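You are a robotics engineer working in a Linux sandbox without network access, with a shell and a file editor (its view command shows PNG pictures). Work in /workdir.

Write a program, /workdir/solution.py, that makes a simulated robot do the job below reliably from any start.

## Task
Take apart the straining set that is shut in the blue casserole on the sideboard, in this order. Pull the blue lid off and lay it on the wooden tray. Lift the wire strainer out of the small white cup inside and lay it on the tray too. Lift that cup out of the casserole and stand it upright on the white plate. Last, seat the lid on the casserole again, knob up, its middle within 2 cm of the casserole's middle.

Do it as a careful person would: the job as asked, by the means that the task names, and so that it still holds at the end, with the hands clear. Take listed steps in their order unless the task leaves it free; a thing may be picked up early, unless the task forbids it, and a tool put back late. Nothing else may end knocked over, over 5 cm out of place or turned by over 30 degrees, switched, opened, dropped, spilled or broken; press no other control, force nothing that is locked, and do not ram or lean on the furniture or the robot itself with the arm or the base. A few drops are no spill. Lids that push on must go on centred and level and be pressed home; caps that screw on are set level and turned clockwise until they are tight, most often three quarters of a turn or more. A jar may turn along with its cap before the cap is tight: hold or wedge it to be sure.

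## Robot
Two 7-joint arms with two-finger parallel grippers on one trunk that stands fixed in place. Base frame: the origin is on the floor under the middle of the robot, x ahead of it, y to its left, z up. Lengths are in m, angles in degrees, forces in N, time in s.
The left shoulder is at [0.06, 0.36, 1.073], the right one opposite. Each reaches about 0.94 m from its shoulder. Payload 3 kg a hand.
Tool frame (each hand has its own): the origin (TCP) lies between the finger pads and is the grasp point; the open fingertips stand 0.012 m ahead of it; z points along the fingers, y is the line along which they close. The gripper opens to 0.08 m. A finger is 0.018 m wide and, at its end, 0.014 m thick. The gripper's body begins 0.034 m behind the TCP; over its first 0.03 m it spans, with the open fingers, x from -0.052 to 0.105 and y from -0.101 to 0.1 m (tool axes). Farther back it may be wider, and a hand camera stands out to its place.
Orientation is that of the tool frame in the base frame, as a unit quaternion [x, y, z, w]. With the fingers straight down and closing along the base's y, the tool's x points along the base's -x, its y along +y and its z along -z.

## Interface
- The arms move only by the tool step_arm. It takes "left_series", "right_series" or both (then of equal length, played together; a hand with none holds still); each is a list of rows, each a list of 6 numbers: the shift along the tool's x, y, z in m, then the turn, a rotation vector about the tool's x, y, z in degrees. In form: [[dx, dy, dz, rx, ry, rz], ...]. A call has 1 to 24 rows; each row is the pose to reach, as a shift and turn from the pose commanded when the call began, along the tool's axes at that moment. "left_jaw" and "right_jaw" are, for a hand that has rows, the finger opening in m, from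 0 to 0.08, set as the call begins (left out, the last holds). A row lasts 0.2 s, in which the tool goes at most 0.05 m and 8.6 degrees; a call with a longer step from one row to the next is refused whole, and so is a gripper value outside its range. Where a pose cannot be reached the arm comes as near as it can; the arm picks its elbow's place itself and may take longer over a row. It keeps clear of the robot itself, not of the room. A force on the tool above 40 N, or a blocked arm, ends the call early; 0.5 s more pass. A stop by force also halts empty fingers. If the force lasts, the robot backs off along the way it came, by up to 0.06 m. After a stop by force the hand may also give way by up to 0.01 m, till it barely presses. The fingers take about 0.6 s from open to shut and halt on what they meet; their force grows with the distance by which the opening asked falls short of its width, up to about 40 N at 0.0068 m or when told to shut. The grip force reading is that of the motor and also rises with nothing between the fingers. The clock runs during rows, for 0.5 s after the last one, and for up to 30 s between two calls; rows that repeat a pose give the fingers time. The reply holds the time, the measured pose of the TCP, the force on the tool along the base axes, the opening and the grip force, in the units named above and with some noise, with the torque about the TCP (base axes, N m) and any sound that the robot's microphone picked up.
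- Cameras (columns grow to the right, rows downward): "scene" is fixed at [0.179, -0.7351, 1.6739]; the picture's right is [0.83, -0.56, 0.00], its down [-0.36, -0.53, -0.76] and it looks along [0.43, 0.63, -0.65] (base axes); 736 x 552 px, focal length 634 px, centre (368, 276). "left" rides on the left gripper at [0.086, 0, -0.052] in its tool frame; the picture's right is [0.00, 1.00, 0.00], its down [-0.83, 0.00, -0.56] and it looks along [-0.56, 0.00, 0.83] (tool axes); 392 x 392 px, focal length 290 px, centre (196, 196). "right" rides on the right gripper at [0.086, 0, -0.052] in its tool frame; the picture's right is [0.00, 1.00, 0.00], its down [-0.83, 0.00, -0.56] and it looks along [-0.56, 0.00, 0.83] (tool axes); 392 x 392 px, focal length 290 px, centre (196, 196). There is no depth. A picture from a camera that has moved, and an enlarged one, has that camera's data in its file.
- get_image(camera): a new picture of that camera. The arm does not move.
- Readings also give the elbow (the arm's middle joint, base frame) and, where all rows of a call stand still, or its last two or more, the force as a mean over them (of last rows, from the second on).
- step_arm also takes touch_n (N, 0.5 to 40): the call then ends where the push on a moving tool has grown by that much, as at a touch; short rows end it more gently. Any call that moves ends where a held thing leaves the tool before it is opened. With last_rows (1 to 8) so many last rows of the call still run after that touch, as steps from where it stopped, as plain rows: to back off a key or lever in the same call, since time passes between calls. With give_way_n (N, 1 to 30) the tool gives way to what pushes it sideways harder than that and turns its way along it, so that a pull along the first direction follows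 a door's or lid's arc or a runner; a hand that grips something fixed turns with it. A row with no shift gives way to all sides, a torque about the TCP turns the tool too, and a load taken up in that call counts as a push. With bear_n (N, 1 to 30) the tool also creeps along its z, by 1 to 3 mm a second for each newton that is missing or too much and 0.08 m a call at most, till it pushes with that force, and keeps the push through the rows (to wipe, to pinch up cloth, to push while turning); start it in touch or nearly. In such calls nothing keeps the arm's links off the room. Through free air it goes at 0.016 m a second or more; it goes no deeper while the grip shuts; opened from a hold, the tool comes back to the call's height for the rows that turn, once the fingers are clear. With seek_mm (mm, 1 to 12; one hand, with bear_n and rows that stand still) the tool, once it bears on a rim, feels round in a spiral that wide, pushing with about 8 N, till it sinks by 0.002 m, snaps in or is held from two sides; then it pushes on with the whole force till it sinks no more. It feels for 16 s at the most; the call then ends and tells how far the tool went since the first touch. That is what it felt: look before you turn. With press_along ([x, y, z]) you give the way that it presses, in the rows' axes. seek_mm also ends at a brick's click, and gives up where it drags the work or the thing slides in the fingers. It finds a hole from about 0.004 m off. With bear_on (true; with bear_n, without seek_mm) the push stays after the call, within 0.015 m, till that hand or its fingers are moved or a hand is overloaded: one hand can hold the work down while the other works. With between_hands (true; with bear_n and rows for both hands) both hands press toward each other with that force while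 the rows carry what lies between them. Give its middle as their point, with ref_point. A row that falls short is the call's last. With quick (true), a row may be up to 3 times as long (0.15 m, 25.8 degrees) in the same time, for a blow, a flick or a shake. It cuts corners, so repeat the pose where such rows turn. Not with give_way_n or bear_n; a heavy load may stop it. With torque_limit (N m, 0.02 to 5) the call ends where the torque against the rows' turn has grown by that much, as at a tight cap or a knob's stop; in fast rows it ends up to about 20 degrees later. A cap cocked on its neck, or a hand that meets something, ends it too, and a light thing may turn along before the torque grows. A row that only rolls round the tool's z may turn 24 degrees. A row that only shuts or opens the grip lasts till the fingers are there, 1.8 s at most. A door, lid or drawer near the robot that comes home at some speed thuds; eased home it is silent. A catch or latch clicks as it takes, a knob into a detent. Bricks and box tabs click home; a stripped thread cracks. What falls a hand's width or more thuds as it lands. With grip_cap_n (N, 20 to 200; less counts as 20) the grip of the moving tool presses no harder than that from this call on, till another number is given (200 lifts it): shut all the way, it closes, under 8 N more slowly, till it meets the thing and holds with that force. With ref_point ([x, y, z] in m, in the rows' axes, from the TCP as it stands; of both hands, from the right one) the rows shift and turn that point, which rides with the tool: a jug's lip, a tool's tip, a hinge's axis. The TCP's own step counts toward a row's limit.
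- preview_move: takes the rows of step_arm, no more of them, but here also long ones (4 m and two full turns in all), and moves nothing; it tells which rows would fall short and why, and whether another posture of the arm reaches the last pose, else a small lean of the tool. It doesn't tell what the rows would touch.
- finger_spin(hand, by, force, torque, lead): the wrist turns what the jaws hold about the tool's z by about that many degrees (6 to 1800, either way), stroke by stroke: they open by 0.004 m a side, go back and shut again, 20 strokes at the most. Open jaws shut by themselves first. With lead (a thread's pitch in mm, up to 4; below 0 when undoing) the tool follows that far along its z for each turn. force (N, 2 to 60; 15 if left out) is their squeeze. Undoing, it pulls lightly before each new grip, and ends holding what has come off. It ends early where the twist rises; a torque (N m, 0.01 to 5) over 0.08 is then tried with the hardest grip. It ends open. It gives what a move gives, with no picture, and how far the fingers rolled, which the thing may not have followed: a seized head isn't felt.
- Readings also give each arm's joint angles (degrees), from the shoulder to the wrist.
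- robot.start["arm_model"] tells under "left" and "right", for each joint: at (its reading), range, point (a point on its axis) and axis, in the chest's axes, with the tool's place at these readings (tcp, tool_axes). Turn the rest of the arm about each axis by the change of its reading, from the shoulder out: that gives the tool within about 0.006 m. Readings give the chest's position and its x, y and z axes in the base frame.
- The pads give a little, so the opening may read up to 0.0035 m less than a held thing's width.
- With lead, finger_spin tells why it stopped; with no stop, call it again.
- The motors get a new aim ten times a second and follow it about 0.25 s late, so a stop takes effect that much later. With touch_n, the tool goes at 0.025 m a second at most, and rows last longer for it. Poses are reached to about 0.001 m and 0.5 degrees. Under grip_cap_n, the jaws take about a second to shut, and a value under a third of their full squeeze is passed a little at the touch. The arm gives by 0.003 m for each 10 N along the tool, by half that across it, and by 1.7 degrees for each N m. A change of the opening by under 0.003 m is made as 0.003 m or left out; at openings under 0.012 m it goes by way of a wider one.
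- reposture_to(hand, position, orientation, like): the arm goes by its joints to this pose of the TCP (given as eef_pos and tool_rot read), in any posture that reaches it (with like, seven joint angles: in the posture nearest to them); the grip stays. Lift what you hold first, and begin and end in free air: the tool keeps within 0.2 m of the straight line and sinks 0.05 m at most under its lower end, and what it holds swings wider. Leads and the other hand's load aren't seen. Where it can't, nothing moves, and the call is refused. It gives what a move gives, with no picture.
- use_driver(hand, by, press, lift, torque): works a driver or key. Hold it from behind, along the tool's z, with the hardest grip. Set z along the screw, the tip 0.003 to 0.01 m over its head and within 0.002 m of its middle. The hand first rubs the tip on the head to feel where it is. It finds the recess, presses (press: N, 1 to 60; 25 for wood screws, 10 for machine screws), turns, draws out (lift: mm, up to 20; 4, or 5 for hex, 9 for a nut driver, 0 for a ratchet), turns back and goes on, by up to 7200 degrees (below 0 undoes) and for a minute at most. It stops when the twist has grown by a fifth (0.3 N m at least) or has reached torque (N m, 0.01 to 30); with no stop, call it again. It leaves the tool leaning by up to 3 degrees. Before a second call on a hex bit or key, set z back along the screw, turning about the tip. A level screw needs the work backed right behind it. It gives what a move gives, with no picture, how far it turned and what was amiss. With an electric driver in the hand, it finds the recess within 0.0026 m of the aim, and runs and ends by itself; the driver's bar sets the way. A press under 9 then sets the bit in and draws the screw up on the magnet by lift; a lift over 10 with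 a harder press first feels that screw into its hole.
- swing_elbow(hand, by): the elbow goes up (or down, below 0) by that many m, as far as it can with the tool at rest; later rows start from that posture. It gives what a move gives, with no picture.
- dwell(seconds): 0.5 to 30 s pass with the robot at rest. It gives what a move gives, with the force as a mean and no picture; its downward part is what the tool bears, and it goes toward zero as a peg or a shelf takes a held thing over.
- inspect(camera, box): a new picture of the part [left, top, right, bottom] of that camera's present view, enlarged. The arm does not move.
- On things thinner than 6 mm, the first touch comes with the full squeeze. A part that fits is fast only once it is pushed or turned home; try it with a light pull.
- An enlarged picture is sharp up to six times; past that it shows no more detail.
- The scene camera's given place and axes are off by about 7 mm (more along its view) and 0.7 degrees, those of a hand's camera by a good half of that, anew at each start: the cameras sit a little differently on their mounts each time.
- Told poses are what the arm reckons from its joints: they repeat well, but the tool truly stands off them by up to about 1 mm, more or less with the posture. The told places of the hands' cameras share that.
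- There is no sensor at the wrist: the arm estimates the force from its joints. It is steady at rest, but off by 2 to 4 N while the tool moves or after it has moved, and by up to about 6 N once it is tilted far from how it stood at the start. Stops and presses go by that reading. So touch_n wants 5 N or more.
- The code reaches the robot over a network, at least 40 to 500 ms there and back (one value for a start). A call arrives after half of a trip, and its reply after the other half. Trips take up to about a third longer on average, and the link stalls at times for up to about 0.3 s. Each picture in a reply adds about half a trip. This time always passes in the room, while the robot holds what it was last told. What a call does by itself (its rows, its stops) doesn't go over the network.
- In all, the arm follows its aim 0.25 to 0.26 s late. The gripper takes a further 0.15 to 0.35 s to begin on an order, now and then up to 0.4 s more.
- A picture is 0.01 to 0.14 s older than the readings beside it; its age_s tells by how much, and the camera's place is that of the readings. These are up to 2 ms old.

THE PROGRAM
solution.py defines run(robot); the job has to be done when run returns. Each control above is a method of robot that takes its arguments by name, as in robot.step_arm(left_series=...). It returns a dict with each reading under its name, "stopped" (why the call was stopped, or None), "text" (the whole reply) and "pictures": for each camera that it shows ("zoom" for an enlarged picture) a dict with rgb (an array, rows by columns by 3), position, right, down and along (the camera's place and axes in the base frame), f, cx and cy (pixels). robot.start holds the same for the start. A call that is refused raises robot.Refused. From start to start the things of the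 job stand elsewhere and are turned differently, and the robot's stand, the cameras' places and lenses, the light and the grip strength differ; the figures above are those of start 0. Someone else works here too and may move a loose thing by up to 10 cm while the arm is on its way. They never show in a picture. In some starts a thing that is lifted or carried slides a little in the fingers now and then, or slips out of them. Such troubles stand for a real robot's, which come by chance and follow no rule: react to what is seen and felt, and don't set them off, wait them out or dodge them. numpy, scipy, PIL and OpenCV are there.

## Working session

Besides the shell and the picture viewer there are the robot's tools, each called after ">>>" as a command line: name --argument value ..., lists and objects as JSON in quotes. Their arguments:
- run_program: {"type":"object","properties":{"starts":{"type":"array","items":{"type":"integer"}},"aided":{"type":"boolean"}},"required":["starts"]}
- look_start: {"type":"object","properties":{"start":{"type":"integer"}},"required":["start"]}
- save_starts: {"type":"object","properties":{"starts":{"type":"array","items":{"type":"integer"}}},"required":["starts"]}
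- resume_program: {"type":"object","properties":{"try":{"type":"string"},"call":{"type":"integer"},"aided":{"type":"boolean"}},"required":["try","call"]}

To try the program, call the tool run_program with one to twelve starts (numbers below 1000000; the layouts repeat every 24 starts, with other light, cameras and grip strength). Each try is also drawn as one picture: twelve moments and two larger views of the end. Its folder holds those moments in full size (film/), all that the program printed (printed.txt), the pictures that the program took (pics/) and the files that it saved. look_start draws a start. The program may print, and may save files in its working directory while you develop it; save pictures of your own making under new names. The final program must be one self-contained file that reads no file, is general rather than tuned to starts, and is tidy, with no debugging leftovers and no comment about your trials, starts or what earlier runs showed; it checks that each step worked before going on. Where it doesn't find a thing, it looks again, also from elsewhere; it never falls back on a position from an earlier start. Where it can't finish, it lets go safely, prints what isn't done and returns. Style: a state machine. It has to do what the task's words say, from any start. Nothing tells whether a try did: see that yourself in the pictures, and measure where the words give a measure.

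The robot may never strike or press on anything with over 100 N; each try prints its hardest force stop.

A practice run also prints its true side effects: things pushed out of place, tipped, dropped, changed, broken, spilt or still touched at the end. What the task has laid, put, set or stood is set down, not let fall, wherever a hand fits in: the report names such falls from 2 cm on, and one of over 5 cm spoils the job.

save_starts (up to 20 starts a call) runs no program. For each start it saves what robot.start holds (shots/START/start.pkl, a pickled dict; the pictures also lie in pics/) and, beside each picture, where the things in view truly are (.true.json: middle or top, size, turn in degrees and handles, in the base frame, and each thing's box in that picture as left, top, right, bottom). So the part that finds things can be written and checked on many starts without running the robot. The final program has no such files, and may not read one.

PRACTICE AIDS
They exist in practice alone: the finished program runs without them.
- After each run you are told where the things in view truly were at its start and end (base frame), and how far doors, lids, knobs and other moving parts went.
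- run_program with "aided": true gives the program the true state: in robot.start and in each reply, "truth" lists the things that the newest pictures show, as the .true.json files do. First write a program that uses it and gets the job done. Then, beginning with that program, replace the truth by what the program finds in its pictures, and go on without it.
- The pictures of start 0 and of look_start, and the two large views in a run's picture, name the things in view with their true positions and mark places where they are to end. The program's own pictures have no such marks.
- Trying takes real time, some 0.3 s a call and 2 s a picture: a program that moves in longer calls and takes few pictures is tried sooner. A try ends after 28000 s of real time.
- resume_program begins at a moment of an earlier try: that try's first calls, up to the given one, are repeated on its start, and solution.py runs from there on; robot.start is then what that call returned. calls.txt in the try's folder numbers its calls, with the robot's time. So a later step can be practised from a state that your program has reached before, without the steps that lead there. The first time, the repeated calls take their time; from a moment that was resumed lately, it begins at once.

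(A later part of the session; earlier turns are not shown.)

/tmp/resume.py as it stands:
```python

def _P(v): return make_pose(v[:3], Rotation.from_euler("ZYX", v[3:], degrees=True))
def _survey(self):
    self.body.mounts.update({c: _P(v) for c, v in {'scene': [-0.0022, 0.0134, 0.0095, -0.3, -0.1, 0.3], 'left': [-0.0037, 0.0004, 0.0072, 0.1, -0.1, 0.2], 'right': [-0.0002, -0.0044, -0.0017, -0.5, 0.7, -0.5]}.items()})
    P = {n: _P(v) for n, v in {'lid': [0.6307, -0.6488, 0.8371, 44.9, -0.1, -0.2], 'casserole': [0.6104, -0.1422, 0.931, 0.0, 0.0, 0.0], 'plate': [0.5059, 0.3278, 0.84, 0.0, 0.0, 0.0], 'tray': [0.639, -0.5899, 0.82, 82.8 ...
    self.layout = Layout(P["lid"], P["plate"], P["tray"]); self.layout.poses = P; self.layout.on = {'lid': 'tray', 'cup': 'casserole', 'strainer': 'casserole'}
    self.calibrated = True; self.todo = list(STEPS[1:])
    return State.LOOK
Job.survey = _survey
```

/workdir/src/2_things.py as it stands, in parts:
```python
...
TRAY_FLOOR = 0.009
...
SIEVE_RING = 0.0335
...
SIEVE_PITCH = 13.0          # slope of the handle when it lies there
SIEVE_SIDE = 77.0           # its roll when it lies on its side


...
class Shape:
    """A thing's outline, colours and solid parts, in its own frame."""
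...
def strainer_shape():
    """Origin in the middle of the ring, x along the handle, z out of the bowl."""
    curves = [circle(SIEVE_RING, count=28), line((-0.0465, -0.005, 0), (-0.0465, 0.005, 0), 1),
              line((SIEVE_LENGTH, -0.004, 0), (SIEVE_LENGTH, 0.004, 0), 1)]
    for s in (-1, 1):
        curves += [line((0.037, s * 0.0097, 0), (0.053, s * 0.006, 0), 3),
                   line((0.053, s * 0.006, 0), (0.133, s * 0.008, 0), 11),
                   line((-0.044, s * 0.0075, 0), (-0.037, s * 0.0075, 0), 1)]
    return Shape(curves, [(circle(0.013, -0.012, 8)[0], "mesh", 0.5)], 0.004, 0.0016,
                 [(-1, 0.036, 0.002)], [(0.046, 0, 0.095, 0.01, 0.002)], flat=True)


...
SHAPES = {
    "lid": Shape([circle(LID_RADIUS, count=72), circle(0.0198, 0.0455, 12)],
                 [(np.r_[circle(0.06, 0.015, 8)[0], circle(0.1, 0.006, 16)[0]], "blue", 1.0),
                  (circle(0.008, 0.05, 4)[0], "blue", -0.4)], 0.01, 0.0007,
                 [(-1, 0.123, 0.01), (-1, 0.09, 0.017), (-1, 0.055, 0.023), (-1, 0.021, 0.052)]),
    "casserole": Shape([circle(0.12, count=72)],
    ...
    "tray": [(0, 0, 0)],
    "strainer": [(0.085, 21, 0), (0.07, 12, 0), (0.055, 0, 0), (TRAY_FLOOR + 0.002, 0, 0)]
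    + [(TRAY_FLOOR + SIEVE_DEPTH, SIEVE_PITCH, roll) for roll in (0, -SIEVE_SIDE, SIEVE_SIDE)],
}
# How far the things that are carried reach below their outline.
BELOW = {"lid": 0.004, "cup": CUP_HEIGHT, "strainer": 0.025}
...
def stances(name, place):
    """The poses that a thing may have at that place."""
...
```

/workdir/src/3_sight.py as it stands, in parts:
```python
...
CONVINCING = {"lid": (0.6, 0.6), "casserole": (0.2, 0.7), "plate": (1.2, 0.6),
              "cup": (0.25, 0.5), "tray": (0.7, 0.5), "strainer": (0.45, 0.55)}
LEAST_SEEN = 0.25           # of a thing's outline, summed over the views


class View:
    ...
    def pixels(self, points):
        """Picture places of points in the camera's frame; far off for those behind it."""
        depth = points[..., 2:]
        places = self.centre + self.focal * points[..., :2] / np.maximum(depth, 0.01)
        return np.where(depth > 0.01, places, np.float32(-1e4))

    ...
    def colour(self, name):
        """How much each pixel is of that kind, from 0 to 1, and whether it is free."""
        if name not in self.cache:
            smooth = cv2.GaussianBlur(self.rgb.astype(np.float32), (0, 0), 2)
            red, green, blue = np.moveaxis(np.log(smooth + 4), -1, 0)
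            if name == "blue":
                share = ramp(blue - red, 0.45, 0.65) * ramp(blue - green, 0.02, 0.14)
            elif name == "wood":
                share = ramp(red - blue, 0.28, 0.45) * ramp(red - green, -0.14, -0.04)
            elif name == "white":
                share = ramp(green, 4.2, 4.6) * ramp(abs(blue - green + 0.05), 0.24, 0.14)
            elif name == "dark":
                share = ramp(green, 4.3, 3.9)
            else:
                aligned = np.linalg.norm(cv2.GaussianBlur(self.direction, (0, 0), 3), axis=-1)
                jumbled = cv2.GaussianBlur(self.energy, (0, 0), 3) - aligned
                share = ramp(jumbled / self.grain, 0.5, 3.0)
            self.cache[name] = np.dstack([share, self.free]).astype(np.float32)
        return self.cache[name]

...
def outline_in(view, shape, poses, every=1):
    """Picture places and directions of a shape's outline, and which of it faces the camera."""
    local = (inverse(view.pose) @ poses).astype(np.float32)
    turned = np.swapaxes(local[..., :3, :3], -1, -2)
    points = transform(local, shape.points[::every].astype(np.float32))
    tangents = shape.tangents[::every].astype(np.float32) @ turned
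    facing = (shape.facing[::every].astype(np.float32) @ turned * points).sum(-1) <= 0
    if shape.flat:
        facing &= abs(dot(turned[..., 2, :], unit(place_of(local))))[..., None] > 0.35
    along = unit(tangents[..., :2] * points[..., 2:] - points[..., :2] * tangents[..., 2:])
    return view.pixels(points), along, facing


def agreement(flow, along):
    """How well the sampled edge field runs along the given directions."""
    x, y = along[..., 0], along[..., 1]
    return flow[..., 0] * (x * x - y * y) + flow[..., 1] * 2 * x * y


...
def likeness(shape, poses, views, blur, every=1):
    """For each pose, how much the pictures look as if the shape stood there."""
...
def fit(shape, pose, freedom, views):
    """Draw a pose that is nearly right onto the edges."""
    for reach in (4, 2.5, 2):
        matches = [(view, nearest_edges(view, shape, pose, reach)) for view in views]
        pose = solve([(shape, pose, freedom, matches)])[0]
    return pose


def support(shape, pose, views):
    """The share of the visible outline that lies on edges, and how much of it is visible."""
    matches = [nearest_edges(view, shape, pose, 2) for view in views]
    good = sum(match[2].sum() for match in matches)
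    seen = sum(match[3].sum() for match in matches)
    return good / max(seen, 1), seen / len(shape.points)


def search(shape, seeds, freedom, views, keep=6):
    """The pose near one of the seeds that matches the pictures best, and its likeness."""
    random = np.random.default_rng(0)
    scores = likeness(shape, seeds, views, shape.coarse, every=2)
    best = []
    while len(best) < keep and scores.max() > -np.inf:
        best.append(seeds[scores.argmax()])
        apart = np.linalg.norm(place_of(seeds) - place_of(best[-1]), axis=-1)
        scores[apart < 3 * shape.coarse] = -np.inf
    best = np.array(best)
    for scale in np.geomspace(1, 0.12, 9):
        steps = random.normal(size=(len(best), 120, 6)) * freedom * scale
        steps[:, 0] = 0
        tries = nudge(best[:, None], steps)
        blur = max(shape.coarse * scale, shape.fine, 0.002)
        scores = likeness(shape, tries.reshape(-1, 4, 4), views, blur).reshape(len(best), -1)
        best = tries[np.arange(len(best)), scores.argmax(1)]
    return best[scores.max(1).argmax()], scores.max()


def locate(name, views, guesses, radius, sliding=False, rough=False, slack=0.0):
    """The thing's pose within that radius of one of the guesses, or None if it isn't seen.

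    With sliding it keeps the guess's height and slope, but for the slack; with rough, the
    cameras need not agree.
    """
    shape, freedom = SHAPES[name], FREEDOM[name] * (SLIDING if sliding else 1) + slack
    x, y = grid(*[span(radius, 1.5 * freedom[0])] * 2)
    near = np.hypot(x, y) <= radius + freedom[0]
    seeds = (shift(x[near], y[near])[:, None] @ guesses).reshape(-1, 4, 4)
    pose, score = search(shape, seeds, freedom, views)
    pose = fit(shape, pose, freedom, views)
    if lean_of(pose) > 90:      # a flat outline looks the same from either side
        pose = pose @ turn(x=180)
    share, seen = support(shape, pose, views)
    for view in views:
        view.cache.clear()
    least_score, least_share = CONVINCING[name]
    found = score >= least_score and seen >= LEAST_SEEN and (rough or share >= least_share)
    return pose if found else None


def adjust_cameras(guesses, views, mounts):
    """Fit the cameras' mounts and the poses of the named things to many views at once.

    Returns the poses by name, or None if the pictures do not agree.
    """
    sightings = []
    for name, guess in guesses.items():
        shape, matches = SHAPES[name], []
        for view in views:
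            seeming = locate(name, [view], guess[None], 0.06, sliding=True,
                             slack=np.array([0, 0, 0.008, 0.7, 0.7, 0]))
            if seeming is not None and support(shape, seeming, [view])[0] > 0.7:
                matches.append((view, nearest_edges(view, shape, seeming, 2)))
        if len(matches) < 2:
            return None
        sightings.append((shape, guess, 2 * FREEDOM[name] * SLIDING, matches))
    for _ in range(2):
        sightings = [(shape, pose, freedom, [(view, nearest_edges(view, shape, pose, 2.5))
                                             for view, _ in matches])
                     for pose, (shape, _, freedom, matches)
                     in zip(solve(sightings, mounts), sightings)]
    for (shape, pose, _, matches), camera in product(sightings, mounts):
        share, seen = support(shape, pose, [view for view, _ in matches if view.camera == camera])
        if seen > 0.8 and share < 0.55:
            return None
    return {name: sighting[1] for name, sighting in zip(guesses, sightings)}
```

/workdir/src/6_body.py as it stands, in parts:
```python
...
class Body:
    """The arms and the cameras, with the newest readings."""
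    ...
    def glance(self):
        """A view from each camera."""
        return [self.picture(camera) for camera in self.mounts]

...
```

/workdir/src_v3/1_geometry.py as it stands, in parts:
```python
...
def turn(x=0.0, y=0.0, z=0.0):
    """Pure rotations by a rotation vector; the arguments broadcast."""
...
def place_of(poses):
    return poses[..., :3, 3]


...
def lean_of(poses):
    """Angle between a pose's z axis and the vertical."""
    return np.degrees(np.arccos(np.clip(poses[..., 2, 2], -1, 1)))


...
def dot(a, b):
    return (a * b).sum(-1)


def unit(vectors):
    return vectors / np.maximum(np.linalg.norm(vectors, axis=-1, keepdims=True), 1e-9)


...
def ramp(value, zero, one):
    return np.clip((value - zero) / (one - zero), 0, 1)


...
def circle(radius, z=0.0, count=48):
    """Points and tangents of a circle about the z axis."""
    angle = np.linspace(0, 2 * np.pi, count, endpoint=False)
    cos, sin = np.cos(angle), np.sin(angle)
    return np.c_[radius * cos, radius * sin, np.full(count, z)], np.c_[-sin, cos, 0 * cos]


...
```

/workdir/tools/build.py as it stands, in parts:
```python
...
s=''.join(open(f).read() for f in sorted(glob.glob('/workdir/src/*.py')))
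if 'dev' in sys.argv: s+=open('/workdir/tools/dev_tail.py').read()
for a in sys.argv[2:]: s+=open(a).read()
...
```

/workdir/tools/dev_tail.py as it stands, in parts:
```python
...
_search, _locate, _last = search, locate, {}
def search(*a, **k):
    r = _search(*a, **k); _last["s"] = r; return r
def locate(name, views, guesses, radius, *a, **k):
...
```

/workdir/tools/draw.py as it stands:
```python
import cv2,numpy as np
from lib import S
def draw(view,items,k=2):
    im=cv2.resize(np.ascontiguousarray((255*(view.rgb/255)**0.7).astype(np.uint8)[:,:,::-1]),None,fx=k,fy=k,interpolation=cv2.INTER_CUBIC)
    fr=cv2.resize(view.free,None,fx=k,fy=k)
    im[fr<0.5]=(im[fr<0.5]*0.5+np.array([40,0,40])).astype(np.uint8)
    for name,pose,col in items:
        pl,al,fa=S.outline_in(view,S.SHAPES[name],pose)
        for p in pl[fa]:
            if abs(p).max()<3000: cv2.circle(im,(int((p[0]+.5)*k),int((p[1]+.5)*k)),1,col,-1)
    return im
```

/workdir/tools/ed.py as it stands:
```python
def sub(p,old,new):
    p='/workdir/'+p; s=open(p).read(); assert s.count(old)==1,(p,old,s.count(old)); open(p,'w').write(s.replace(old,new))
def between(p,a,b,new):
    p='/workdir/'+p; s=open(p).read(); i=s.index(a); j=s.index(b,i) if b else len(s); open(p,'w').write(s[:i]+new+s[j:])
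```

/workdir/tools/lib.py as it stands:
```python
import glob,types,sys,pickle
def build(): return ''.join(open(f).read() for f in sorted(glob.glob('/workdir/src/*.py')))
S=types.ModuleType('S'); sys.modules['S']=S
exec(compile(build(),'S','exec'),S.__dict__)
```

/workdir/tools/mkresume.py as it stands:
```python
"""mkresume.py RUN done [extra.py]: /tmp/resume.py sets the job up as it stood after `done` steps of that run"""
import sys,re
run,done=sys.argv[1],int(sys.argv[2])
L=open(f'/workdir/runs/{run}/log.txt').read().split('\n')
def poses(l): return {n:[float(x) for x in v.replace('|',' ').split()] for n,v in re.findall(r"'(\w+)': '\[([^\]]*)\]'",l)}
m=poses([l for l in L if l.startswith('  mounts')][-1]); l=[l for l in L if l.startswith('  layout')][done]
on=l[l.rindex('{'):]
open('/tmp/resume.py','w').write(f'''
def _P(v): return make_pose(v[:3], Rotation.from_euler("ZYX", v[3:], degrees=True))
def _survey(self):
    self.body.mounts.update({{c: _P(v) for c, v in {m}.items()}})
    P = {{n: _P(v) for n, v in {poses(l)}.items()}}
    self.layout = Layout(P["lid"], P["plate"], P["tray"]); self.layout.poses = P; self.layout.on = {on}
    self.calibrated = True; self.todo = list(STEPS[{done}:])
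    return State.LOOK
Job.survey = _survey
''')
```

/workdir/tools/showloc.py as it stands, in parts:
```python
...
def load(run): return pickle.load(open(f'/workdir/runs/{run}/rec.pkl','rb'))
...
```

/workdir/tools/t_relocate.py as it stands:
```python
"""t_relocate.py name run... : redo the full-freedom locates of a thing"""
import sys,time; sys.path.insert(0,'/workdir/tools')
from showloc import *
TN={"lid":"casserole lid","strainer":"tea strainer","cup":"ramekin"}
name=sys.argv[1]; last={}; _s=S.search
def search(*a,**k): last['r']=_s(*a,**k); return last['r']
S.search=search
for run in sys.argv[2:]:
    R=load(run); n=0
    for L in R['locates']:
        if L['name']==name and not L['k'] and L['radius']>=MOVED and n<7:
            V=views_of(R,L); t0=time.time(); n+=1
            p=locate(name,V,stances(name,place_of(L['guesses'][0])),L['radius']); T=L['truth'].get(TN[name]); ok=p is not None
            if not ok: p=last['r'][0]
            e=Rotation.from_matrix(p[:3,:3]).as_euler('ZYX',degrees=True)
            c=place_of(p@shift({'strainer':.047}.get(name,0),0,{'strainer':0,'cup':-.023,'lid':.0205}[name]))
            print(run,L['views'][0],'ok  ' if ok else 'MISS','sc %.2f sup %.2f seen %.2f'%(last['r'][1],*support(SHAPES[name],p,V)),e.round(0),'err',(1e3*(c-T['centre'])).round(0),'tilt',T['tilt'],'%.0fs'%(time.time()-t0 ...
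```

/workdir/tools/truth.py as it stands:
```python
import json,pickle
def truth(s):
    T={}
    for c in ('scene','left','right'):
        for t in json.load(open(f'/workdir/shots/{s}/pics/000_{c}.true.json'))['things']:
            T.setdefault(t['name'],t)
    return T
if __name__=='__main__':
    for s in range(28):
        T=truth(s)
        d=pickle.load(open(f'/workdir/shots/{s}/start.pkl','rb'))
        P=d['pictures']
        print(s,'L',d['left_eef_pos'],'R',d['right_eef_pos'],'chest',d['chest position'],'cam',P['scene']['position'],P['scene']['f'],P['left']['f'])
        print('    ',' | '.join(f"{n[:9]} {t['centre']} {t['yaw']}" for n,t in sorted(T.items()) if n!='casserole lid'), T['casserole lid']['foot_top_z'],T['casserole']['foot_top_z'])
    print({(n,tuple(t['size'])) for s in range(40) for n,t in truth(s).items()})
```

View /workdir/view/m.png

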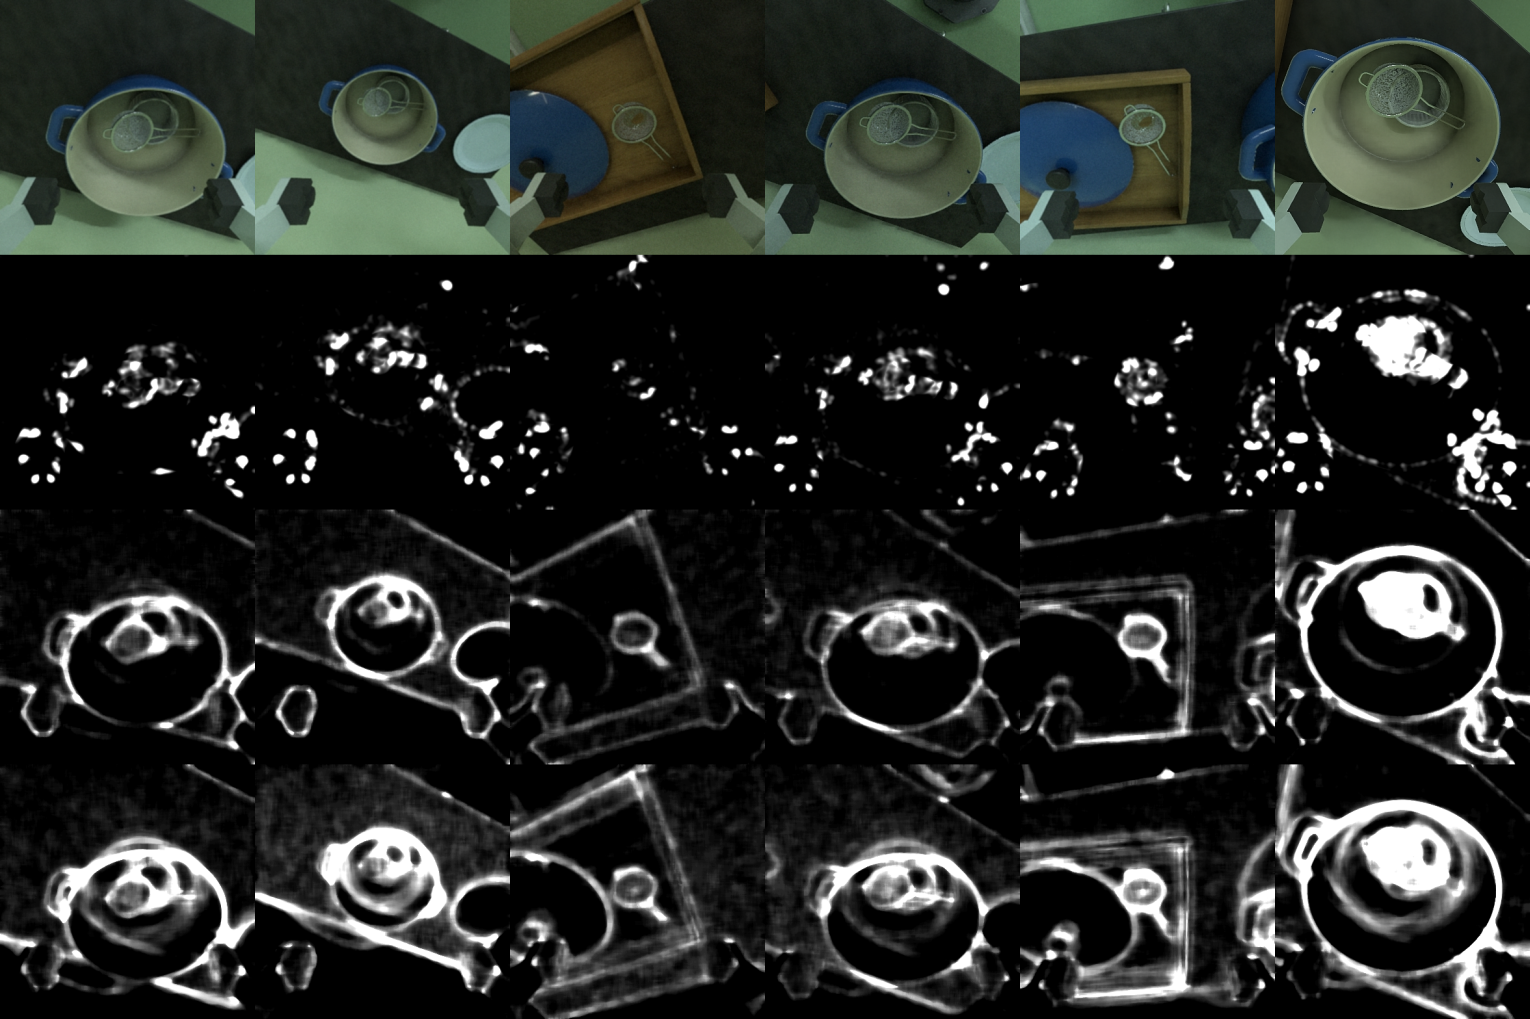

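```bash
cd /workdir && python3 - <<'EOF'
import sys; sys.path.insert(0,'tools')
from ed import sub, between
sub('src/2_things.py','''    return Shape(curves, [(circle(0.013, -0.012, 8)[0], "mesh", 0.5)], 0.004, 0.0016,
                 [(-1, 0.036, 0.002)], [(0.046, 0, 0.095, 0.01, 0.002)], flat=True)''','''    return Shape(curves, [], 0.004, 0.0016, [(-1, 0.036, 0.002)],
                 [(0.046, 0, 0.095, 0.01, 0.002)], flat=True)''')
between('src/3_sight.py','''            elif name == "dark":''','''            self.cache[name] = np.dstack''','''            else:
                share = ramp(green, 4.3, 3.9)
''')
sub('src/3_sight.py','''"""How much each pixel is of that kind, from 0 to 1, and whether it is free."""''','''"""How blue, wood, white or dark each pixel is, from 0 to 1, and whether it is free."""''')
between('src/3_sight.py','''    if shape.flat:''','''def agreement''','''    along = unit(tangents[..., :2] * points[..., 2:] - points[..., :2] * tangents[..., 2:])
    places = view.pixels(points)
    if shape.flat:
        places[abs(dot(turned[..., 2, :], unit(place_of(local)))) < 0.35] = OUT_OF_VIEW
    return places, along, facing


''')
sub('src/3_sight.py','np.where(depth > 0.01, places, np.float32(-1e4))','np.where(depth > 0.01, places, OUT_OF_VIEW)')
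sub('src/3_sight.py','''summed over the views
''','''summed over the views
OUT_OF_VIEW = np.float32(-1e4)
''')
sub('src/3_sight.py','''def search(shape, seeds, freedom, views, keep=6):
    """The pose near one of the seeds that matches the pictures best, and its likeness."""''','''def search(shape, seeds, freedom, views, keep=8):
    """The poses near the seeds that match the pictures best, and their likenesses."""''')
sub('src/3_sight.py','return best[scores.max(1).argmax()], scores.max()','return best, scores.max(1)')
between('src/3_sight.py','    pose, score = search(','def adjust_cameras','''    least_score, least_share = CONVINCING[name]
    best, most = None, 0.0
    for pose, score in zip(*search(shape, seeds, freedom, views)):
        if score >= least_score and score + 1 > most:
            pose = fit(shape, pose, freedom, views)
            share, seen = support(shape, pose, views)
            if seen >= LEAST_SEEN and (rough or share >= least_share) and score + share > most:
                best, most = pose, score + share
    for view in views:
        view.cache.clear()
    upside_down = best is not None and lean_of(best) > 90
    return best @ turn(x=180) if upside_down else best      # a flat outline looks the same so


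''')
sub('src/3_sight.py','"strainer": (0.45, 0.55)','"strainer": (0.25, 0.55)')
s=open('tools/t_relocate.py').read()
s=s.replace("def search(*a,**k): last['r']=_s(*a,**k); return last['r']","def search(*a,**k):\n    r=_s(*a,**k); last['r']=(r[0][r[1].argmax()],r[1].max()); return r")
s=s.replace("last['r'][1],*support","likeness(SHAPES[name],p[None],V,.002)[0],*support")
open('tools/t_relocate.py','w').write(s)
sub('tools/dev_tail.py','r = _search(*a, **k); _last["s"] = r; return r','r = _search(*a, **k); _last["s"] = (r[0][r[1].argmax()], r[1].max()); return r')
EOF
(timeout 570 python3 tools/t_relocate.py strainer 014_start14 014_start13 014_start15 013_start9 007_start1 007_start20 007_start3 007_start4 > /tmp/a.txt 2>&1 & timeout 570 python3 tools/t_relocate.py strainer 014_start16 014_start17 008_start8 008_start4 008_start5 008_start6 008_start7 008_start20 > /tmp/b.txt 2>&1; wait); cat /tmp/a.txt /tmp/b.txt | cut -c1-110 | sed 's/  */ /g'
```

```text
014_start14 31 ok sc 0.61 sup 0.78 seen 3.00 [92. 20. -3.] err [ 1. -0. -3.] tilt 8 3s
014_start14 38 ok sc 0.45 sup 0.80 seen 3.00 [ 99. 24. -10.] err [-3. -1. 3.] tilt 9 3s
014_start14 41 ok sc 0.46 sup 0.75 seen 3.00 [101. 23. -8.] err [-1. -1. 0.] tilt 9 14s
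014_start14 44 ok sc 0.45 sup 0.60 seen 2.00 [78. 10. 75.] err [239. 97. -39.] tilt 9 14s
014_start14 47 ok sc 0.28 sup 0.67 seen 0.77 [-7. 8. 74.] err [-136. -772. -33.] tilt 9 13s
014_start14 53 MISS sc 0.46 sup 0.59 seen 2.50 [64. 23. 16.] err [209. 183. -9.] tilt 9 13s
014_start14 61 ok sc 0.27 sup 0.58 seen 1.00 [-53. 22. -13.] err [230. 322. -45.] tilt 9 3s
014_start13 31 ok sc 0.66 sup 0.73 seen 3.00 [90. 22. -7.] err [-1. -1. 0.] tilt 8 3s
014_start13 38 ok sc 0.62 sup 0.84 seen 3.00 [91. 22. -6.] err [-1. -2. 1.] tilt 8 3s
014_start13 49 ok sc 0.66 sup 0.83 seen 3.00 [68. 12. -4.] err [-0. -0. -0.] tilt 3 3s
014_start13 95 ok sc 0.66 sup 0.86 seen 3.00 [68. 13. -4.] err [ 0. 0. -1.] tilt 3 3s
014_start15 31 ok sc 0.58 sup 0.75 seen 3.00 [90. 21. -8.] err [ 0. -1. -1.] tilt 8 3s
014_start15 38 ok sc 0.49 sup 0.81 seen 3.00 [ 96. 22. -10.] err [-2. -2. 3.] tilt 7 3s
014_start15 49 ok sc 0.55 sup 0.84 seen 3.00 [148. 15. 4.] err [-1. -1. 2.] tilt 3 3s
014_start15 90 ok sc 0.55 sup 0.86 seen 3.00 [148. 16. 2.] err [-2. -0. 2.] tilt 3 3s
013_start9 0 ok sc 0.52 sup 0.81 seen 3.00 [82. 23. -6.] err [-0. 0. -1.] tilt 9 3s
013_start9 11 ok sc 0.58 sup 0.83 seen 3.00 [-27. 15. 3.] err [ 1. 0. -0.] tilt 3 3s
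007_start1 26 ok sc 0.56 sup 0.80 seen 3.00 [ 90. 22. -10.] err [-0. -0. -1.] tilt 8 3s
007_start1 36 ok sc 0.59 sup 0.91 seen 3.00 [134. 16. 1.] err [-1. 2. 1.] tilt 3 3s
007_start1 89 ok sc 0.57 sup 0.93 seen 3.00 [134. 16. -4.] err [-2. 2. 1.] tilt 3 3s
007_start20 69 ok sc 0.60 sup 0.83 seen 3.00 [134. 22. -4.] err [ 0. -0. 3.] tilt 8 3s
007_start20 78 ok sc 0.53 sup 0.86 seen 3.00 [135. 22. -4.] err [-0. 1. -1.] tilt 8 3s
007_start20 88 ok sc 0.55 sup 0.86 seen 3.00 [-40. 11. 2.] err [1. 1. 2.] tilt 3 3s
007_start3 29 ok sc 0.67 sup 0.75 seen 3.00 [ 90. 22. -10.] err [ 1. -2. -3.] tilt 8 3s
007_start3 34 ok sc 0.62 sup 0.82 seen 3.00 [90. 22. -7.] err [-1. -1. 2.] tilt 8 3s
007_start3 44 ok sc 0.61 sup 0.82 seen 3.00 [11. 13. -6.] err [ 4. 1. -2.] tilt 3 3s
007_start3 97 ok sc 0.62 sup 0.86 seen 3.00 [11. 13. -6.] err [ 4. 1. -1.] tilt 3 3s
007_start4 26 ok sc 0.59 sup 0.78 seen 3.00 [90. 21. -3.] err [-0. 0. -4.] tilt 8 3s
007_start4 33 ok sc 0.69 sup 0.92 seen 3.00 [58. 13. -3.] err [-1. 0. -0.] tilt 3 3s
007_start4 70 ok sc 0.68 sup 0.93 seen 3.00 [58. 13. -4.] err [ 0. 1. -2.] tilt 3 3s
014_start16 31 ok sc 0.59 sup 0.74 seen 3.00 [ 90. 21. -10.] err [-0. -1. -2.] tilt 8 3s
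014_start16 38 ok sc 0.50 sup 0.83 seen 3.00 [92. 23. -5.] err [-2. -1. 2.] tilt 9 3s
014_start16 45 MISS sc 0.32 sup 0.37 seen 2.00 [143. 15. -81.] err [ 17. -116. -34.] tilt 62 3s
014_start16 56 ok sc 0.56 sup 0.84 seen 3.00 [-142. 13. 8.] err [-0. 1. 0.] tilt 3 3s
014_start16 109 ok sc 0.56 sup 0.83 seen 3.00 [-142. 14. 8.] err [-0. 1. 0.] tilt 3 3s
014_start17 31 ok sc 0.57 sup 0.76 seen 3.00 [90. 21. -8.] err [-0. -0. 0.] tilt 8 3s
014_start17 38 ok sc 0.48 sup 0.83 seen 3.00 [93. 23. -3.] err [-1. 0. -0.] tilt 9 3s
014_start17 49 ok sc 0.61 sup 0.88 seen 3.00 [-33. 13. 4.] err [1. 1. 1.] tilt 3 3s
008_start8 30 ok sc 0.62 sup 0.76 seen 3.00 [90. 22. 0.] err [ 0. 1. -3.] tilt 8 3s
008_start8 41 ok sc 0.53 sup 0.85 seen 2.00 [ 30. 14. -82.] err [-1. -2. -3.] tilt 77 3s
008_start8 44 ok sc 0.32 sup 0.58 seen 1.00 [-162. 25. -13.] err [ 152. -147. 25.] tilt 77 13s
008_start8 50 ok sc 0.44 sup 0.56 seen 3.00 [84. 18. 88.] err [424. 473. -25.] tilt 77 13s
008_start8 53 ok sc 0.35 sup 0.72 seen 1.00 [ 32. 11. -78.] err [-1. -2. -4.] tilt 77 14s
008_start8 56 MISS sc 0.56 sup 0.50 seen 2.38 [70. 16. 18.] err [380. 713. 6.] tilt 77 14s
008_start8 64 ok sc 0.32 sup 0.55 seen 1.00 [-76. 9. -29.] err [411. 953. -26.] tilt 77 3s
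008_start4 30 ok sc 0.59 sup 0.77 seen 3.00 [90. 20. -5.] err [-0. 0. -4.] tilt 8 3s
008_start4 41 ok sc 0.69 sup 0.92 seen 3.00 [60. 13. -4.] err [ 0. -0. -3.] tilt 3 3s
008_start4 75 ok sc 0.68 sup 0.91 seen 3.00 [60. 13. -4.] err [ 0. 0. -3.] tilt 3 3s
008_start5 44 ok sc 0.60 sup 0.78 seen 3.00 [135. 21. -5.] err [2. 0. 2.] tilt 8 3s
008_start5 55 ok sc 0.52 sup 0.78 seen 3.00 [-75. 13. 7.] err [-0. 0. 3.] tilt 3 3s
008_start5 105 ok sc 0.51 sup 0.75 seen 3.00 [-75. 13. 6.] err [-1. 0. 3.] tilt 3 3s
008_start6 30 ok sc 0.59 sup 0.77 seen 3.00 [91. 20. -6.] err [-0. -1. -1.] tilt 8 3s
008_start6 41 ok sc 0.55 sup 0.76 seen 3.00 [ 19. 15. -11.] err [-1. 0. 1.] tilt 3 3s
008_start6 75 ok sc 0.52 sup 0.77 seen 3.00 [17. 17. -7.] err [1. 2. 1.] tilt 3 3s
008_start7 30 ok sc 0.52 sup 0.76 seen 3.00 [90. 22. -9.] err [-1. -2. -0.] tilt 8 3s
008_start7 41 ok sc 0.48 sup 0.73 seen 3.00 [ 14. 12. -11.] err [ 2. -0. -2.] tilt 3 3s
008_start7 75 ok sc 0.51 sup 0.77 seen 3.00 [14. 13. -9.] err [ 2. 1. -1.] tilt 3 3s
008_start20 44 ok sc 0.61 sup 0.77 seen 3.00 [135. 21. -6.] err [0. 1. 2.] tilt 8 3s
008_start20 55 ok sc 0.59 sup 0.88 seen 3.00 [-47. 14. 3.] err [0. 0. 2.] tilt 3 3s
008_start20 97 ok sc 0.59 sup 0.86 seen 3.00 [-47. 13. 4.] err [0. 2. 1.] tilt 3 3s
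```

```bash
cd /workdir && python3 - <<'EOF'
import sys; sys.path.insert(0,'tools')
from ed import sub, between
sub('src/3_sight.py','"strainer": (0.25, 0.55)','"strainer": (0.3, 0.64)')
sub('src/2_things.py','circle(SIEVE_RING, count=28)','circle(SIEVE_RING, count=36)')
between('src/2_things.py','''    "strainer": [(0.085, 21, 0)''','''# How far the things that are carried''','''    "strainer": [(0.07, 12, 0), (0.055, 0, 0), (TRAY_FLOOR + 0.002, 0, 0)]
    + [(height, slope, roll) for height, slope in ((0.085, 21), (0.046, SIEVE_PITCH))
       for roll in (0, -70, 70)],
}
''')
sub('src/2_things.py','''SIEVE_SIDE = 77.0           # its roll when it lies on its side
''','')
EOF
cat tools/t_survey.py tools/t_cal.py | head -50
(timeout 570 python3 tools/t_relocate.py strainer 014_start14 014_start13 014_start15 007_start3 008_start4 > /tmp/a.txt 2>&1 & timeout 570 python3 tools/t_relocate.py strainer 014_start16 014_start17 008_start8 008_start6 008_start7 > /tmp/b.txt 2>&1; wait); cat /tmp/a.txt /tmp/b.txt | cut -c1-110 | sed 's/  */ /g'
```

```text
import sys,time,pickle,glob; sys.path.insert(0,'/workdir/tools')
from lib import S; from S import *
from truth import truth
TN={"lid":"casserole lid","tray":"wooden tray","plate":"white plate"}
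class Fake:
    def __init__(s,d): s.start=d
    def get_image(s,camera): return s.start
worst={n:[] for n in TN}
for s in [int(a) for a in sys.argv[1:]] or sorted(int(f.split('/')[-1]) for f in glob.glob('/workdir/shots/*')):
    d=pickle.load(open(f'/workdir/shots/{s}/start.pkl','rb')); T=truth(s)
    V=Body(Fake(d)).glance()
    for n in TN:
        p=locate(n,V,stances(n,(0.65,-0.1))[:1 if n=='lid' else None],0.8,sliding=True,rough=True)
        e=999 if p is None else 1e3*np.linalg.norm(p[:2,3]-T[TN[n]]['centre'][:2])
        worst[n].append((round(e),s))
for n in TN: print(n,sorted(worst[n])[::-1][:6])
"""t_cal.py run... : replay the first calibration of recorded runs"""
import sys,time; sys.path.insert(0,'/workdir/tools')
from showloc import *
TN={"lid":"casserole lid","tray":"wooden tray","plate":"white plate"}
for run in sys.argv[1:]:
    R=load(run); Ls=R['locates']
    free={}
    for L in Ls:
        for i,f in zip(L['views'],L['free']): free.setdefault(i,f)
    mounts={c:np.eye(4) for c in ('scene','left','right')}
    def V(i):
        d=R['views'][i]; v=View(d['camera'],d['picture'],mounts)
        v.free=np.unpackbits(free[i])[:v.free.size].reshape(v.free.shape).astype(np.float32); v.index=i; return v
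    truth={}
    for d in R['views'][:16]:
        for t in d['truth'] or []: truth.setdefault(t['name'],t)
    def err(n,p): return '%s %5.1f %5.1f'%(n,*(1e3*(p[:2,3]-truth[TN[n]]['centre'][:2])))
    views=[V(i) for i in range(3)]; found={}
    for name in TN:
        found[name]=locate(name,views,stances(name,(0.65,-0.1))[:1 if name=='lid' else None],0.8,sliding=True,rough=True)
    t0=time.time()
    views=[V(i) for i in range(3,16)]
    P=adjust_cameras(found,views,mounts)
    print(run,'|',*[err(n,p) for n,p in found.items()],'|',*([err(n,p) for n,p in P.items()] if P else ['FAIL']),'%.1fs'%(time.time()-t0))
    if P: print('    sup',*['%s/%s %.2f(%.1f)'%(n,c[0],*support(SHAPES[n],p,[v for v in views if v.camera==c])) for n,p in P.items() for c in mounts])
014_start14 31 ok sc 0.61 sup 0.74 seen 3.00 [91. 21. -8.] err [ 1. 0. -2.] tilt 8 4s
014_start14 38 ok sc 0.46 sup 0.82 seen 3.00 [99. 24. -9.] err [-3. -1. 3.] tilt 9 4s
014_start14 41 ok sc 0.47 sup 0.79 seen 3.00 [102. 22. -9.] err [-0. -1. -1.] tilt 9 16s
014_start14 44 ok sc 0.42 sup 0.78 seen 3.00 [100. 22. -12.] err [-4. 1. 5.] tilt 9 16s
014_start14 47 MISS sc 0.38 sup 0.48 seen 1.78 [-87. 23. -75.] err [-217. -561. 8.] tilt 9 16s
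014_start14 53 MISS sc 0.43 sup 0.46 seen 2.28 [55. 26. 13.] err [198. 165. -4.] tilt 9 16s
014_start14 61 MISS sc 0.43 sup 0.42 seen 3.00 [-65. 9. -10.] err [250. 350. -63.] tilt 9 4s
014_start13 31 ok sc 0.66 sup 0.73 seen 3.00 [90. 21. -7.] err [-1. -1. 0.] tilt 8 4s
014_start13 38 ok sc 0.62 sup 0.83 seen 3.00 [91. 22. -5.] err [-2. -1. 3.] tilt 8 4s
014_start13 49 ok sc 0.66 sup 0.85 seen 3.00 [67. 13. -6.] err [ 1. 1. -2.] tilt 3 4s
014_start13 95 ok sc 0.66 sup 0.86 seen 3.00 [67. 13. -6.] err [ 0. 1. -2.] tilt 3 4s
014_start15 31 ok sc 0.58 sup 0.73 seen 3.00 [90. 21. -9.] err [ 0. -1. -1.] tilt 8 4s
014_start15 38 ok sc 0.49 sup 0.78 seen 3.00 [ 96. 22. -10.] err [-2. -2. 3.] tilt 7 4s
014_start15 49 ok sc 0.53 sup 0.83 seen 3.00 [148. 17. 0.] err [-3. -0. 2.] tilt 3 4s
014_start15 90 ok sc 0.54 sup 0.86 seen 3.00 [148. 17. -1.] err [-3. -0. 2.] tilt 3 4s
007_start3 29 ok sc 0.63 sup 0.72 seen 3.00 [ 91. 21. -17.] err [ 1. -1. -5.] tilt 8 4s
007_start3 34 ok sc 0.61 sup 0.81 seen 3.00 [91. 20. -6.] err [-2. -0. 4.] tilt 8 4s
007_start3 44 ok sc 0.62 sup 0.80 seen 3.00 [11. 13. -5.] err [ 4. 1. -1.] tilt 3 4s
007_start3 97 ok sc 0.63 sup 0.82 seen 3.00 [11. 13. -6.] err [ 3. 1. -1.] tilt 3 4s
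008_start4 30 ok sc 0.59 sup 0.75 seen 3.00 [90. 20. -4.] err [-0. 0. -5.] tilt 8 4s
008_start4 41 ok sc 0.69 sup 0.92 seen 3.00 [60. 13. -3.] err [-1. -1. -1.] tilt 3 4s
008_start4 75 ok sc 0.68 sup 0.88 seen 3.00 [60. 13. -4.] err [ 1. 0. -3.] tilt 3 4s
014_start16 31 ok sc 0.59 sup 0.71 seen 3.00 [ 90. 21. -12.] err [-0. -1. -3.] tilt 8 4s
014_start16 38 ok sc 0.50 sup 0.83 seen 3.00 [91. 23. -3.] err [-2. -1. 2.] tilt 9 4s
014_start16 45 ok sc 0.47 sup 0.93 seen 3.00 [ 90. 18. -63.] err [-2. 1. -2.] tilt 62 3s
014_start16 56 ok sc 0.57 sup 0.84 seen 3.00 [-142. 14. 8.] err [-0. 1. 1.] tilt 3 3s
014_start16 109 ok sc 0.56 sup 0.80 seen 3.00 [-142. 14. 8.] err [-0. 1. 0.] tilt 3 3s
014_start17 31 ok sc 0.58 sup 0.75 seen 3.00 [90. 21. -9.] err [-0. 0. 1.] tilt 8 4s
014_start17 38 ok sc 0.48 sup 0.82 seen 3.00 [92. 23. -3.] err [-2. 1. 2.] tilt 9 4s
014_start17 49 ok sc 0.62 sup 0.88 seen 3.00 [-33. 12. 4.] err [1. 1. 1.] tilt 3 4s
008_start8 30 ok sc 0.62 sup 0.76 seen 3.00 [90. 21. -7.] err [ 0. 0. -3.] tilt 8 4s
008_start8 41 ok sc 0.53 sup 0.84 seen 2.00 [ 30. 13. -81.] err [-1. -2. -4.] tilt 77 3s
008_start8 44 MISS sc 0.53 sup 0.55 seen 3.00 [-167. 17. -9.] err [ 182. -141. 34.] tilt 77 16s
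008_start8 50 MISS sc 0.44 sup 0.56 seen 2.00 [-86. 10. -68.] err [388. 251. 6.] tilt 77 16s
008_start8 53 ok sc 0.36 sup 0.78 seen 1.00 [ 31. 12. -78.] err [-2. -4. -8.] tilt 77 17s
008_start8 56 MISS sc 0.48 sup 0.37 seen 2.09 [70. 24. 65.] err [365. 708. 24.] tilt 77 19s
008_start8 64 MISS sc 0.48 sup 0.46 seen 3.00 [-60. 21. -15.] err [398. 934. -19.] tilt 77 4s
008_start6 30 ok sc 0.55 sup 0.75 seen 3.00 [92. 19. -6.] err [ 0. -0. -2.] tilt 8 4s
008_start6 41 ok sc 0.53 sup 0.73 seen 3.00 [17. 17. -9.] err [1. 2. 1.] tilt 3 4s
008_start6 75 ok sc 0.52 sup 0.77 seen 3.00 [17. 17. -8.] err [1. 2. 1.] tilt 3 4s
008_start7 30 ok sc 0.52 sup 0.72 seen 3.00 [90. 21. -9.] err [-1. -2. 0.] tilt 8 4s
008_start7 41 ok sc 0.49 sup 0.73 seen 3.00 [ 14. 12. -11.] err [ 3. 0. -2.] tilt 3 4s
008_start7 75 ok sc 0.51 sup 0.75 seen 3.00 [ 14. 13. -10.] err [ 2. 1. -1.] tilt 3 4s
```

```bash
cd /workdir && (timeout 570 python3 tools/t_survey.py > /tmp/a.txt 2>&1 & (timeout 570 python3 tools/t_cal.py 014_start13 014_start14 014_start15 014_start16 014_start17 008_start20 008_start5 008_start7 | grep -v sup; python3 tools/t_relocate.py cup 014_start13 014_start16 014_start17 008_start7 008_start20; python3 tools/t_relocate.py lid 014_start15 011_start9 008_start7 ) > /tmp/b.txt 2>&1; wait); cat /tmp/a.txt /tmp/b.txt | cut -c1-150 | sed 's/  */ /g'; sed -n '160,168p' runs/014_start17/calls.txt
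```

```text
lid [(35, 6), (31, 5), (26, 25), (25, 21), (21, 1), (20, 8)]
tray [(50, 6), (44, 22), (34, 25), (29, 17), (28, 20), (28, 5)]
plate [(292, 19), (51, 5), (29, 6), (28, 21), (21, 8), (21, 1)]
014_start13 | lid 0.2 0.0 tray -12.9 -18.0 plate -8.6 -4.7 | lid -0.4 -0.3 tray 0.0 -1.0 plate -0.5 0.8 9.1s
014_start14 | lid -7.5 -10.6 tray -3.8 -9.0 plate -3.1 -2.9 | lid -0.2 0.0 tray 0.8 0.6 plate -1.1 -3.0 8.2s
014_start15 | lid 4.8 3.3 tray -4.9 -0.1 plate 1.7 1.7 | lid 0.6 -0.5 tray 0.3 -0.6 plate -0.9 -2.7 9.3s
014_start16 | lid 6.0 -2.2 tray -5.8 2.1 plate 0.0 0.4 | lid -0.2 -0.6 tray 0.8 -0.8 plate -1.1 -1.0 8.1s
014_start17 | lid 5.8 2.0 tray 20.5 -20.1 plate 12.9 -8.1 | lid 0.7 0.5 tray 1.9 0.2 plate -0.2 1.8 9.0s
008_start20 | lid 2.3 5.4 tray 22.3 17.7 plate 14.1 12.9 | lid 1.0 1.3 tray 2.8 2.1 plate 0.7 0.2 8.9s
008_start5 | lid 19.1 -25.8 tray 15.6 -22.9 plate 30.9 -41.2 | lid 1.2 1.0 tray 3.2 -0.8 plate -0.0 -1.0 10.4s
008_start7 | lid 6.2 16.5 tray 10.0 -1.6 plate 1.9 16.2 | lid -0.3 -1.0 tray 1.7 -1.1 plate -2.3 -1.5 11.6s
014_start13 52 ok sc 0.71 sup 0.83 seen 3.00 [ 0. 1. -1.] err [-1. 1. -1.] tilt 0 1s
014_start13 57 ok sc 0.75 sup 0.94 seen 3.00 [180. 2. 1.] err [ 1. -1. -1.] tilt 0 1s
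014_start13 63 ok sc 0.73 sup 0.85 seen 3.00 [-0. -0. -0.] err [ 2. -1. -2.] tilt 0 1s
014_start13 74 ok sc 0.77 sup 0.96 seen 3.00 [ 0. -0. -4.] err [ 1. -1. -0.] tilt 0 0s
014_start13 98 ok sc 0.71 sup 0.92 seen 3.00 [0. 1. 3.] err [ 2. 1. -2.] tilt 0 1s
014_start16 59 ok sc 0.70 sup 0.91 seen 3.00 [-0. 1. 2.] err [-2. 0. 2.] tilt 0 0s
014_start16 65 ok sc 0.70 sup 0.94 seen 3.00 [-0. 1. 2.] err [-2. 0. 3.] tilt 0 0s
014_start16 71 ok sc 0.69 sup 0.92 seen 3.00 [0. 1. 2.] err [-2. 0. 2.] tilt 0 0s
014_start16 77 ok sc 0.70 sup 0.92 seen 3.00 [0. 1. 2.] err [-2. 0. 1.] tilt 0 1s
014_start16 88 ok sc 0.69 sup 0.99 seen 3.00 [-0. 0. -2.] err [ 1. -2. -1.] tilt 0 0s
014_start16 112 ok sc 0.71 sup 0.93 seen 3.00 [-90. 3. -1.] err [ 1. 0. -3.] tilt 0 0s
014_start17 52 ok sc 0.73 sup 0.93 seen 3.00 [-0. 1. 1.] err [-0. 1. 1.] tilt 0 0s
014_start17 58 ok sc 0.73 sup 0.94 seen 3.00 [0. 1. 2.] err [-0. 1. 2.] tilt 0 1s
014_start17 63 ok sc 0.75 sup 0.93 seen 3.00 [ 0. -0. -1.] err [1. 0. 0.] tilt 0 1s
014_start17 67 ok sc 0.75 sup 0.90 seen 3.00 [-0. 0. -1.] err [ 2. -0. -0.] tilt 0 1s
014_start17 71 ok sc 0.76 sup 0.88 seen 3.00 [-0. 0. -0.] err [ 1. -0. -0.] tilt 0 1s
014_start17 75 ok sc 0.76 sup 0.91 seen 3.00 [136. -0. 1.] err [1. 0. 1.] tilt 0 0s
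014_start17 79 ok sc 0.76 sup 0.93 seen 3.00 [-0. 0. -0.] err [ 1. -0. 0.] tilt 0 0s
008_start7 44 ok sc 0.59 sup 0.90 seen 3.00 [-0. 0. -0.] err [-2. 1. 0.] tilt 0 0s
008_start7 55 ok sc 0.64 sup 0.99 seen 3.00 [-0. 0. -2.] err [ 2. -1. -2.] tilt 0 0s
008_start7 78 ok sc 0.66 sup 0.96 seen 3.00 [0. 1. 2.] err [ 0. 1. -2.] tilt 0 0s
008_start20 58 ok sc 0.68 sup 0.90 seen 3.00 [0. 2. 2.] err [0. 1. 2.] tilt 0 1s
008_start20 69 ok sc 0.67 sup 0.94 seen 3.00 [-0. 4. 4.] err [-0. 3. 0.] tilt 0 0s
008_start20 100 ok sc 0.66 sup 0.93 seen 3.00 [0. 4. 4.] err [ 0. 3. -1.] tilt 0 0s
014_start15 16 ok sc 1.51 sup 0.96 seen 3.00 [ 0. -0. -0.] err [ 0. -1. 0.] tilt 0 1s
014_start15 28 ok sc 1.53 sup 0.99 seen 3.00 [ 0. 0. -0.] err [-0. -1. -1.] tilt 0 1s
014_start15 75 ok sc 1.53 sup 0.98 seen 3.00 [-45. -0. -0.] err [-0. -1. -1.] tilt 0 1s
014_start15 87 ok sc 1.50 sup 0.96 seen 3.00 [ 0. -0. -0.] err [1. 0. 0.] tilt 0 0s
011_start9 16 ok sc 1.54 sup 0.98 seen 3.00 [ 0. -0. 0.] err [-0. -0. -0.] tilt 0 1s
011_start9 24 ok sc 1.54 sup 0.99 seen 3.00 [90. -0. -0.] err [ 0. -0. -0.] tilt 0 1s
011_start9 36 ok sc 1.58 sup 0.98 seen 3.00 [45. -0. -0.] err [-0. -1. -1.] tilt 0 1s
008_start7 16 ok sc 1.35 sup 0.96 seen 3.00 [-0. -0. 0.] err [-1. -1. 0.] tilt 0 1s
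008_start7 27 ok sc 1.52 sup 0.99 seen 3.00 [-134. 0. 0.] err [-0. -0. -0.] tilt 0 1s
008_start7 61 ok sc 1.51 sup 0.99 seen 3.00 [45. -0. -0.] err [-0. 0. -0.] tilt 0 1s
008_start7 72 ok sc 1.39 sup 0.96 seen 3.00 [ 0. -0. 0.] err [-1. -1. 0.] tilt 0 0s
160 280.0 s step_arm
161 281.3 s step_arm
162 282.3 s step_arm
163 283.6 s step_arm
164 286.1 s step_arm
165 288.7 s step_arm
166 288.7 s get_image
167 290.1 s step_arm
168 293.1 s step_arm
```

```bash
cd /workdir && cat > /tmp/sv.py <<'EOF'
import sys,pickle; sys.path.insert(0,'/workdir/tools')
from lib import S; from S import *
from truth import truth
from draw import draw
class Fake:
    def __init__(s,d): s.start=d
    def get_image(s,camera): return s.start
s=19
d=pickle.load(open(f'/workdir/shots/{s}/start.pkl','rb')); T=truth(s); V=Body(Fake(d)).glance()
_s=S.search
def search(*a,**k):
    r=_s(*a,**k)
    for p,sc in zip(*r):
        q=fit(a[0],p,a[2],V); print(place_of(p).round(3),'%.2f'%sc,np.round(support(a[0],q,V),2))
    return r
S.search=search
p=locate('plate',V,stances('plate',(0.65,-0.1)),0.8,sliding=True,rough=True); print(T['white plate']['centre'])
ims=[draw(v,[('plate',p,(0,0,255))],1) for v in V]
cv2.imwrite('/workdir/view/m.png',np.hstack([cv2.resize(i,(i.shape[1]*500//i.shape[0],500)) for i in ims]))
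EOF
python3 /tmp/sv.py
```

```text
[0.447 0.261 0.84 ] 1.68 [0.3  1.55]
[0.447 0.261 0.84 ] 1.68 [0.32 1.55]
[0.136 0.288 0.84 ] 1.40 [0.64 0.75]
[0.447 0.261 0.84 ] 1.68 [0.32 1.55]
[0.447 0.261 0.84 ] 1.68 [0.31 1.55]
[0.136 0.288 0.84 ] 1.40 [0.64 0.75]
[0.447 0.26  0.84 ] 1.68 [0.3  1.55]
[ 0.345 -0.891  0.84 ] 1.09 [0.55 0.7 ]
[0.435, 0.266, 0.83]
```

```bash
cd /workdir && python3 - <<'EOF'
import sys; sys.path.insert(0,'tools')
from ed import sub, between
sub('src/3_sight.py','''            if seen >= LEAST_SEEN and (rough or share >= least_share) and score + share > most:
''','''            share = 1.0 if rough else share
            if seen >= LEAST_SEEN and share >= least_share and score + share > most:
''')
EOF
python3 tools/t_survey.py 19 5 6 22 && python3 tools/mkresume.py 014_start17 2 && python3 tools/build.py dev /tmp/resume.py
```

```text
lid [(35, 6), (31, 5), (26, 22), (4, 19)]
tray [(50, 6), (44, 22), (28, 5), (20, 19)]
plate [(51, 5), (29, 6), (13, 19), (4, 22)]
1548 lines
```

>>> resume_program --try "014_start17" --call 163 --aided true

```text
start 17: the program ran to its end; ended at 457 s after 105 calls; force stops 0; side effects: none; picture: runs/015_start17/film.png
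truly, at the start (base frame, m): casserole lid middle [0.684, -0.07, 0.954], turned -90.0 degrees; wooden tray middle [0.757, -0.551, 0.851], turned -128.0 degrees; white plate middle [0.696, 0.282, 0.83], turned 32.0 degrees; casserole middle [0.684, -0.07, 0.876], turned -90.0 degrees
truly, at the end (base frame, m): casserole lid middle [0.685, -0.07, 0.954], turned -94.0 degrees; wooden tray middle [0.757, -0.551, 0.851], turned -128.0 degrees; tea strainer middle [0.836, -0.403, 0.853], turned 148.0 degrees; ramekin middle [0.694, 0.282, 0.847], turned 61.0 degrees; white plate middle [0.696, 0.282, 0.83], turned 32.0 degrees; casserole middle [0.684, -0.07, 0.876], turned -90.0 degrees
Done.
```

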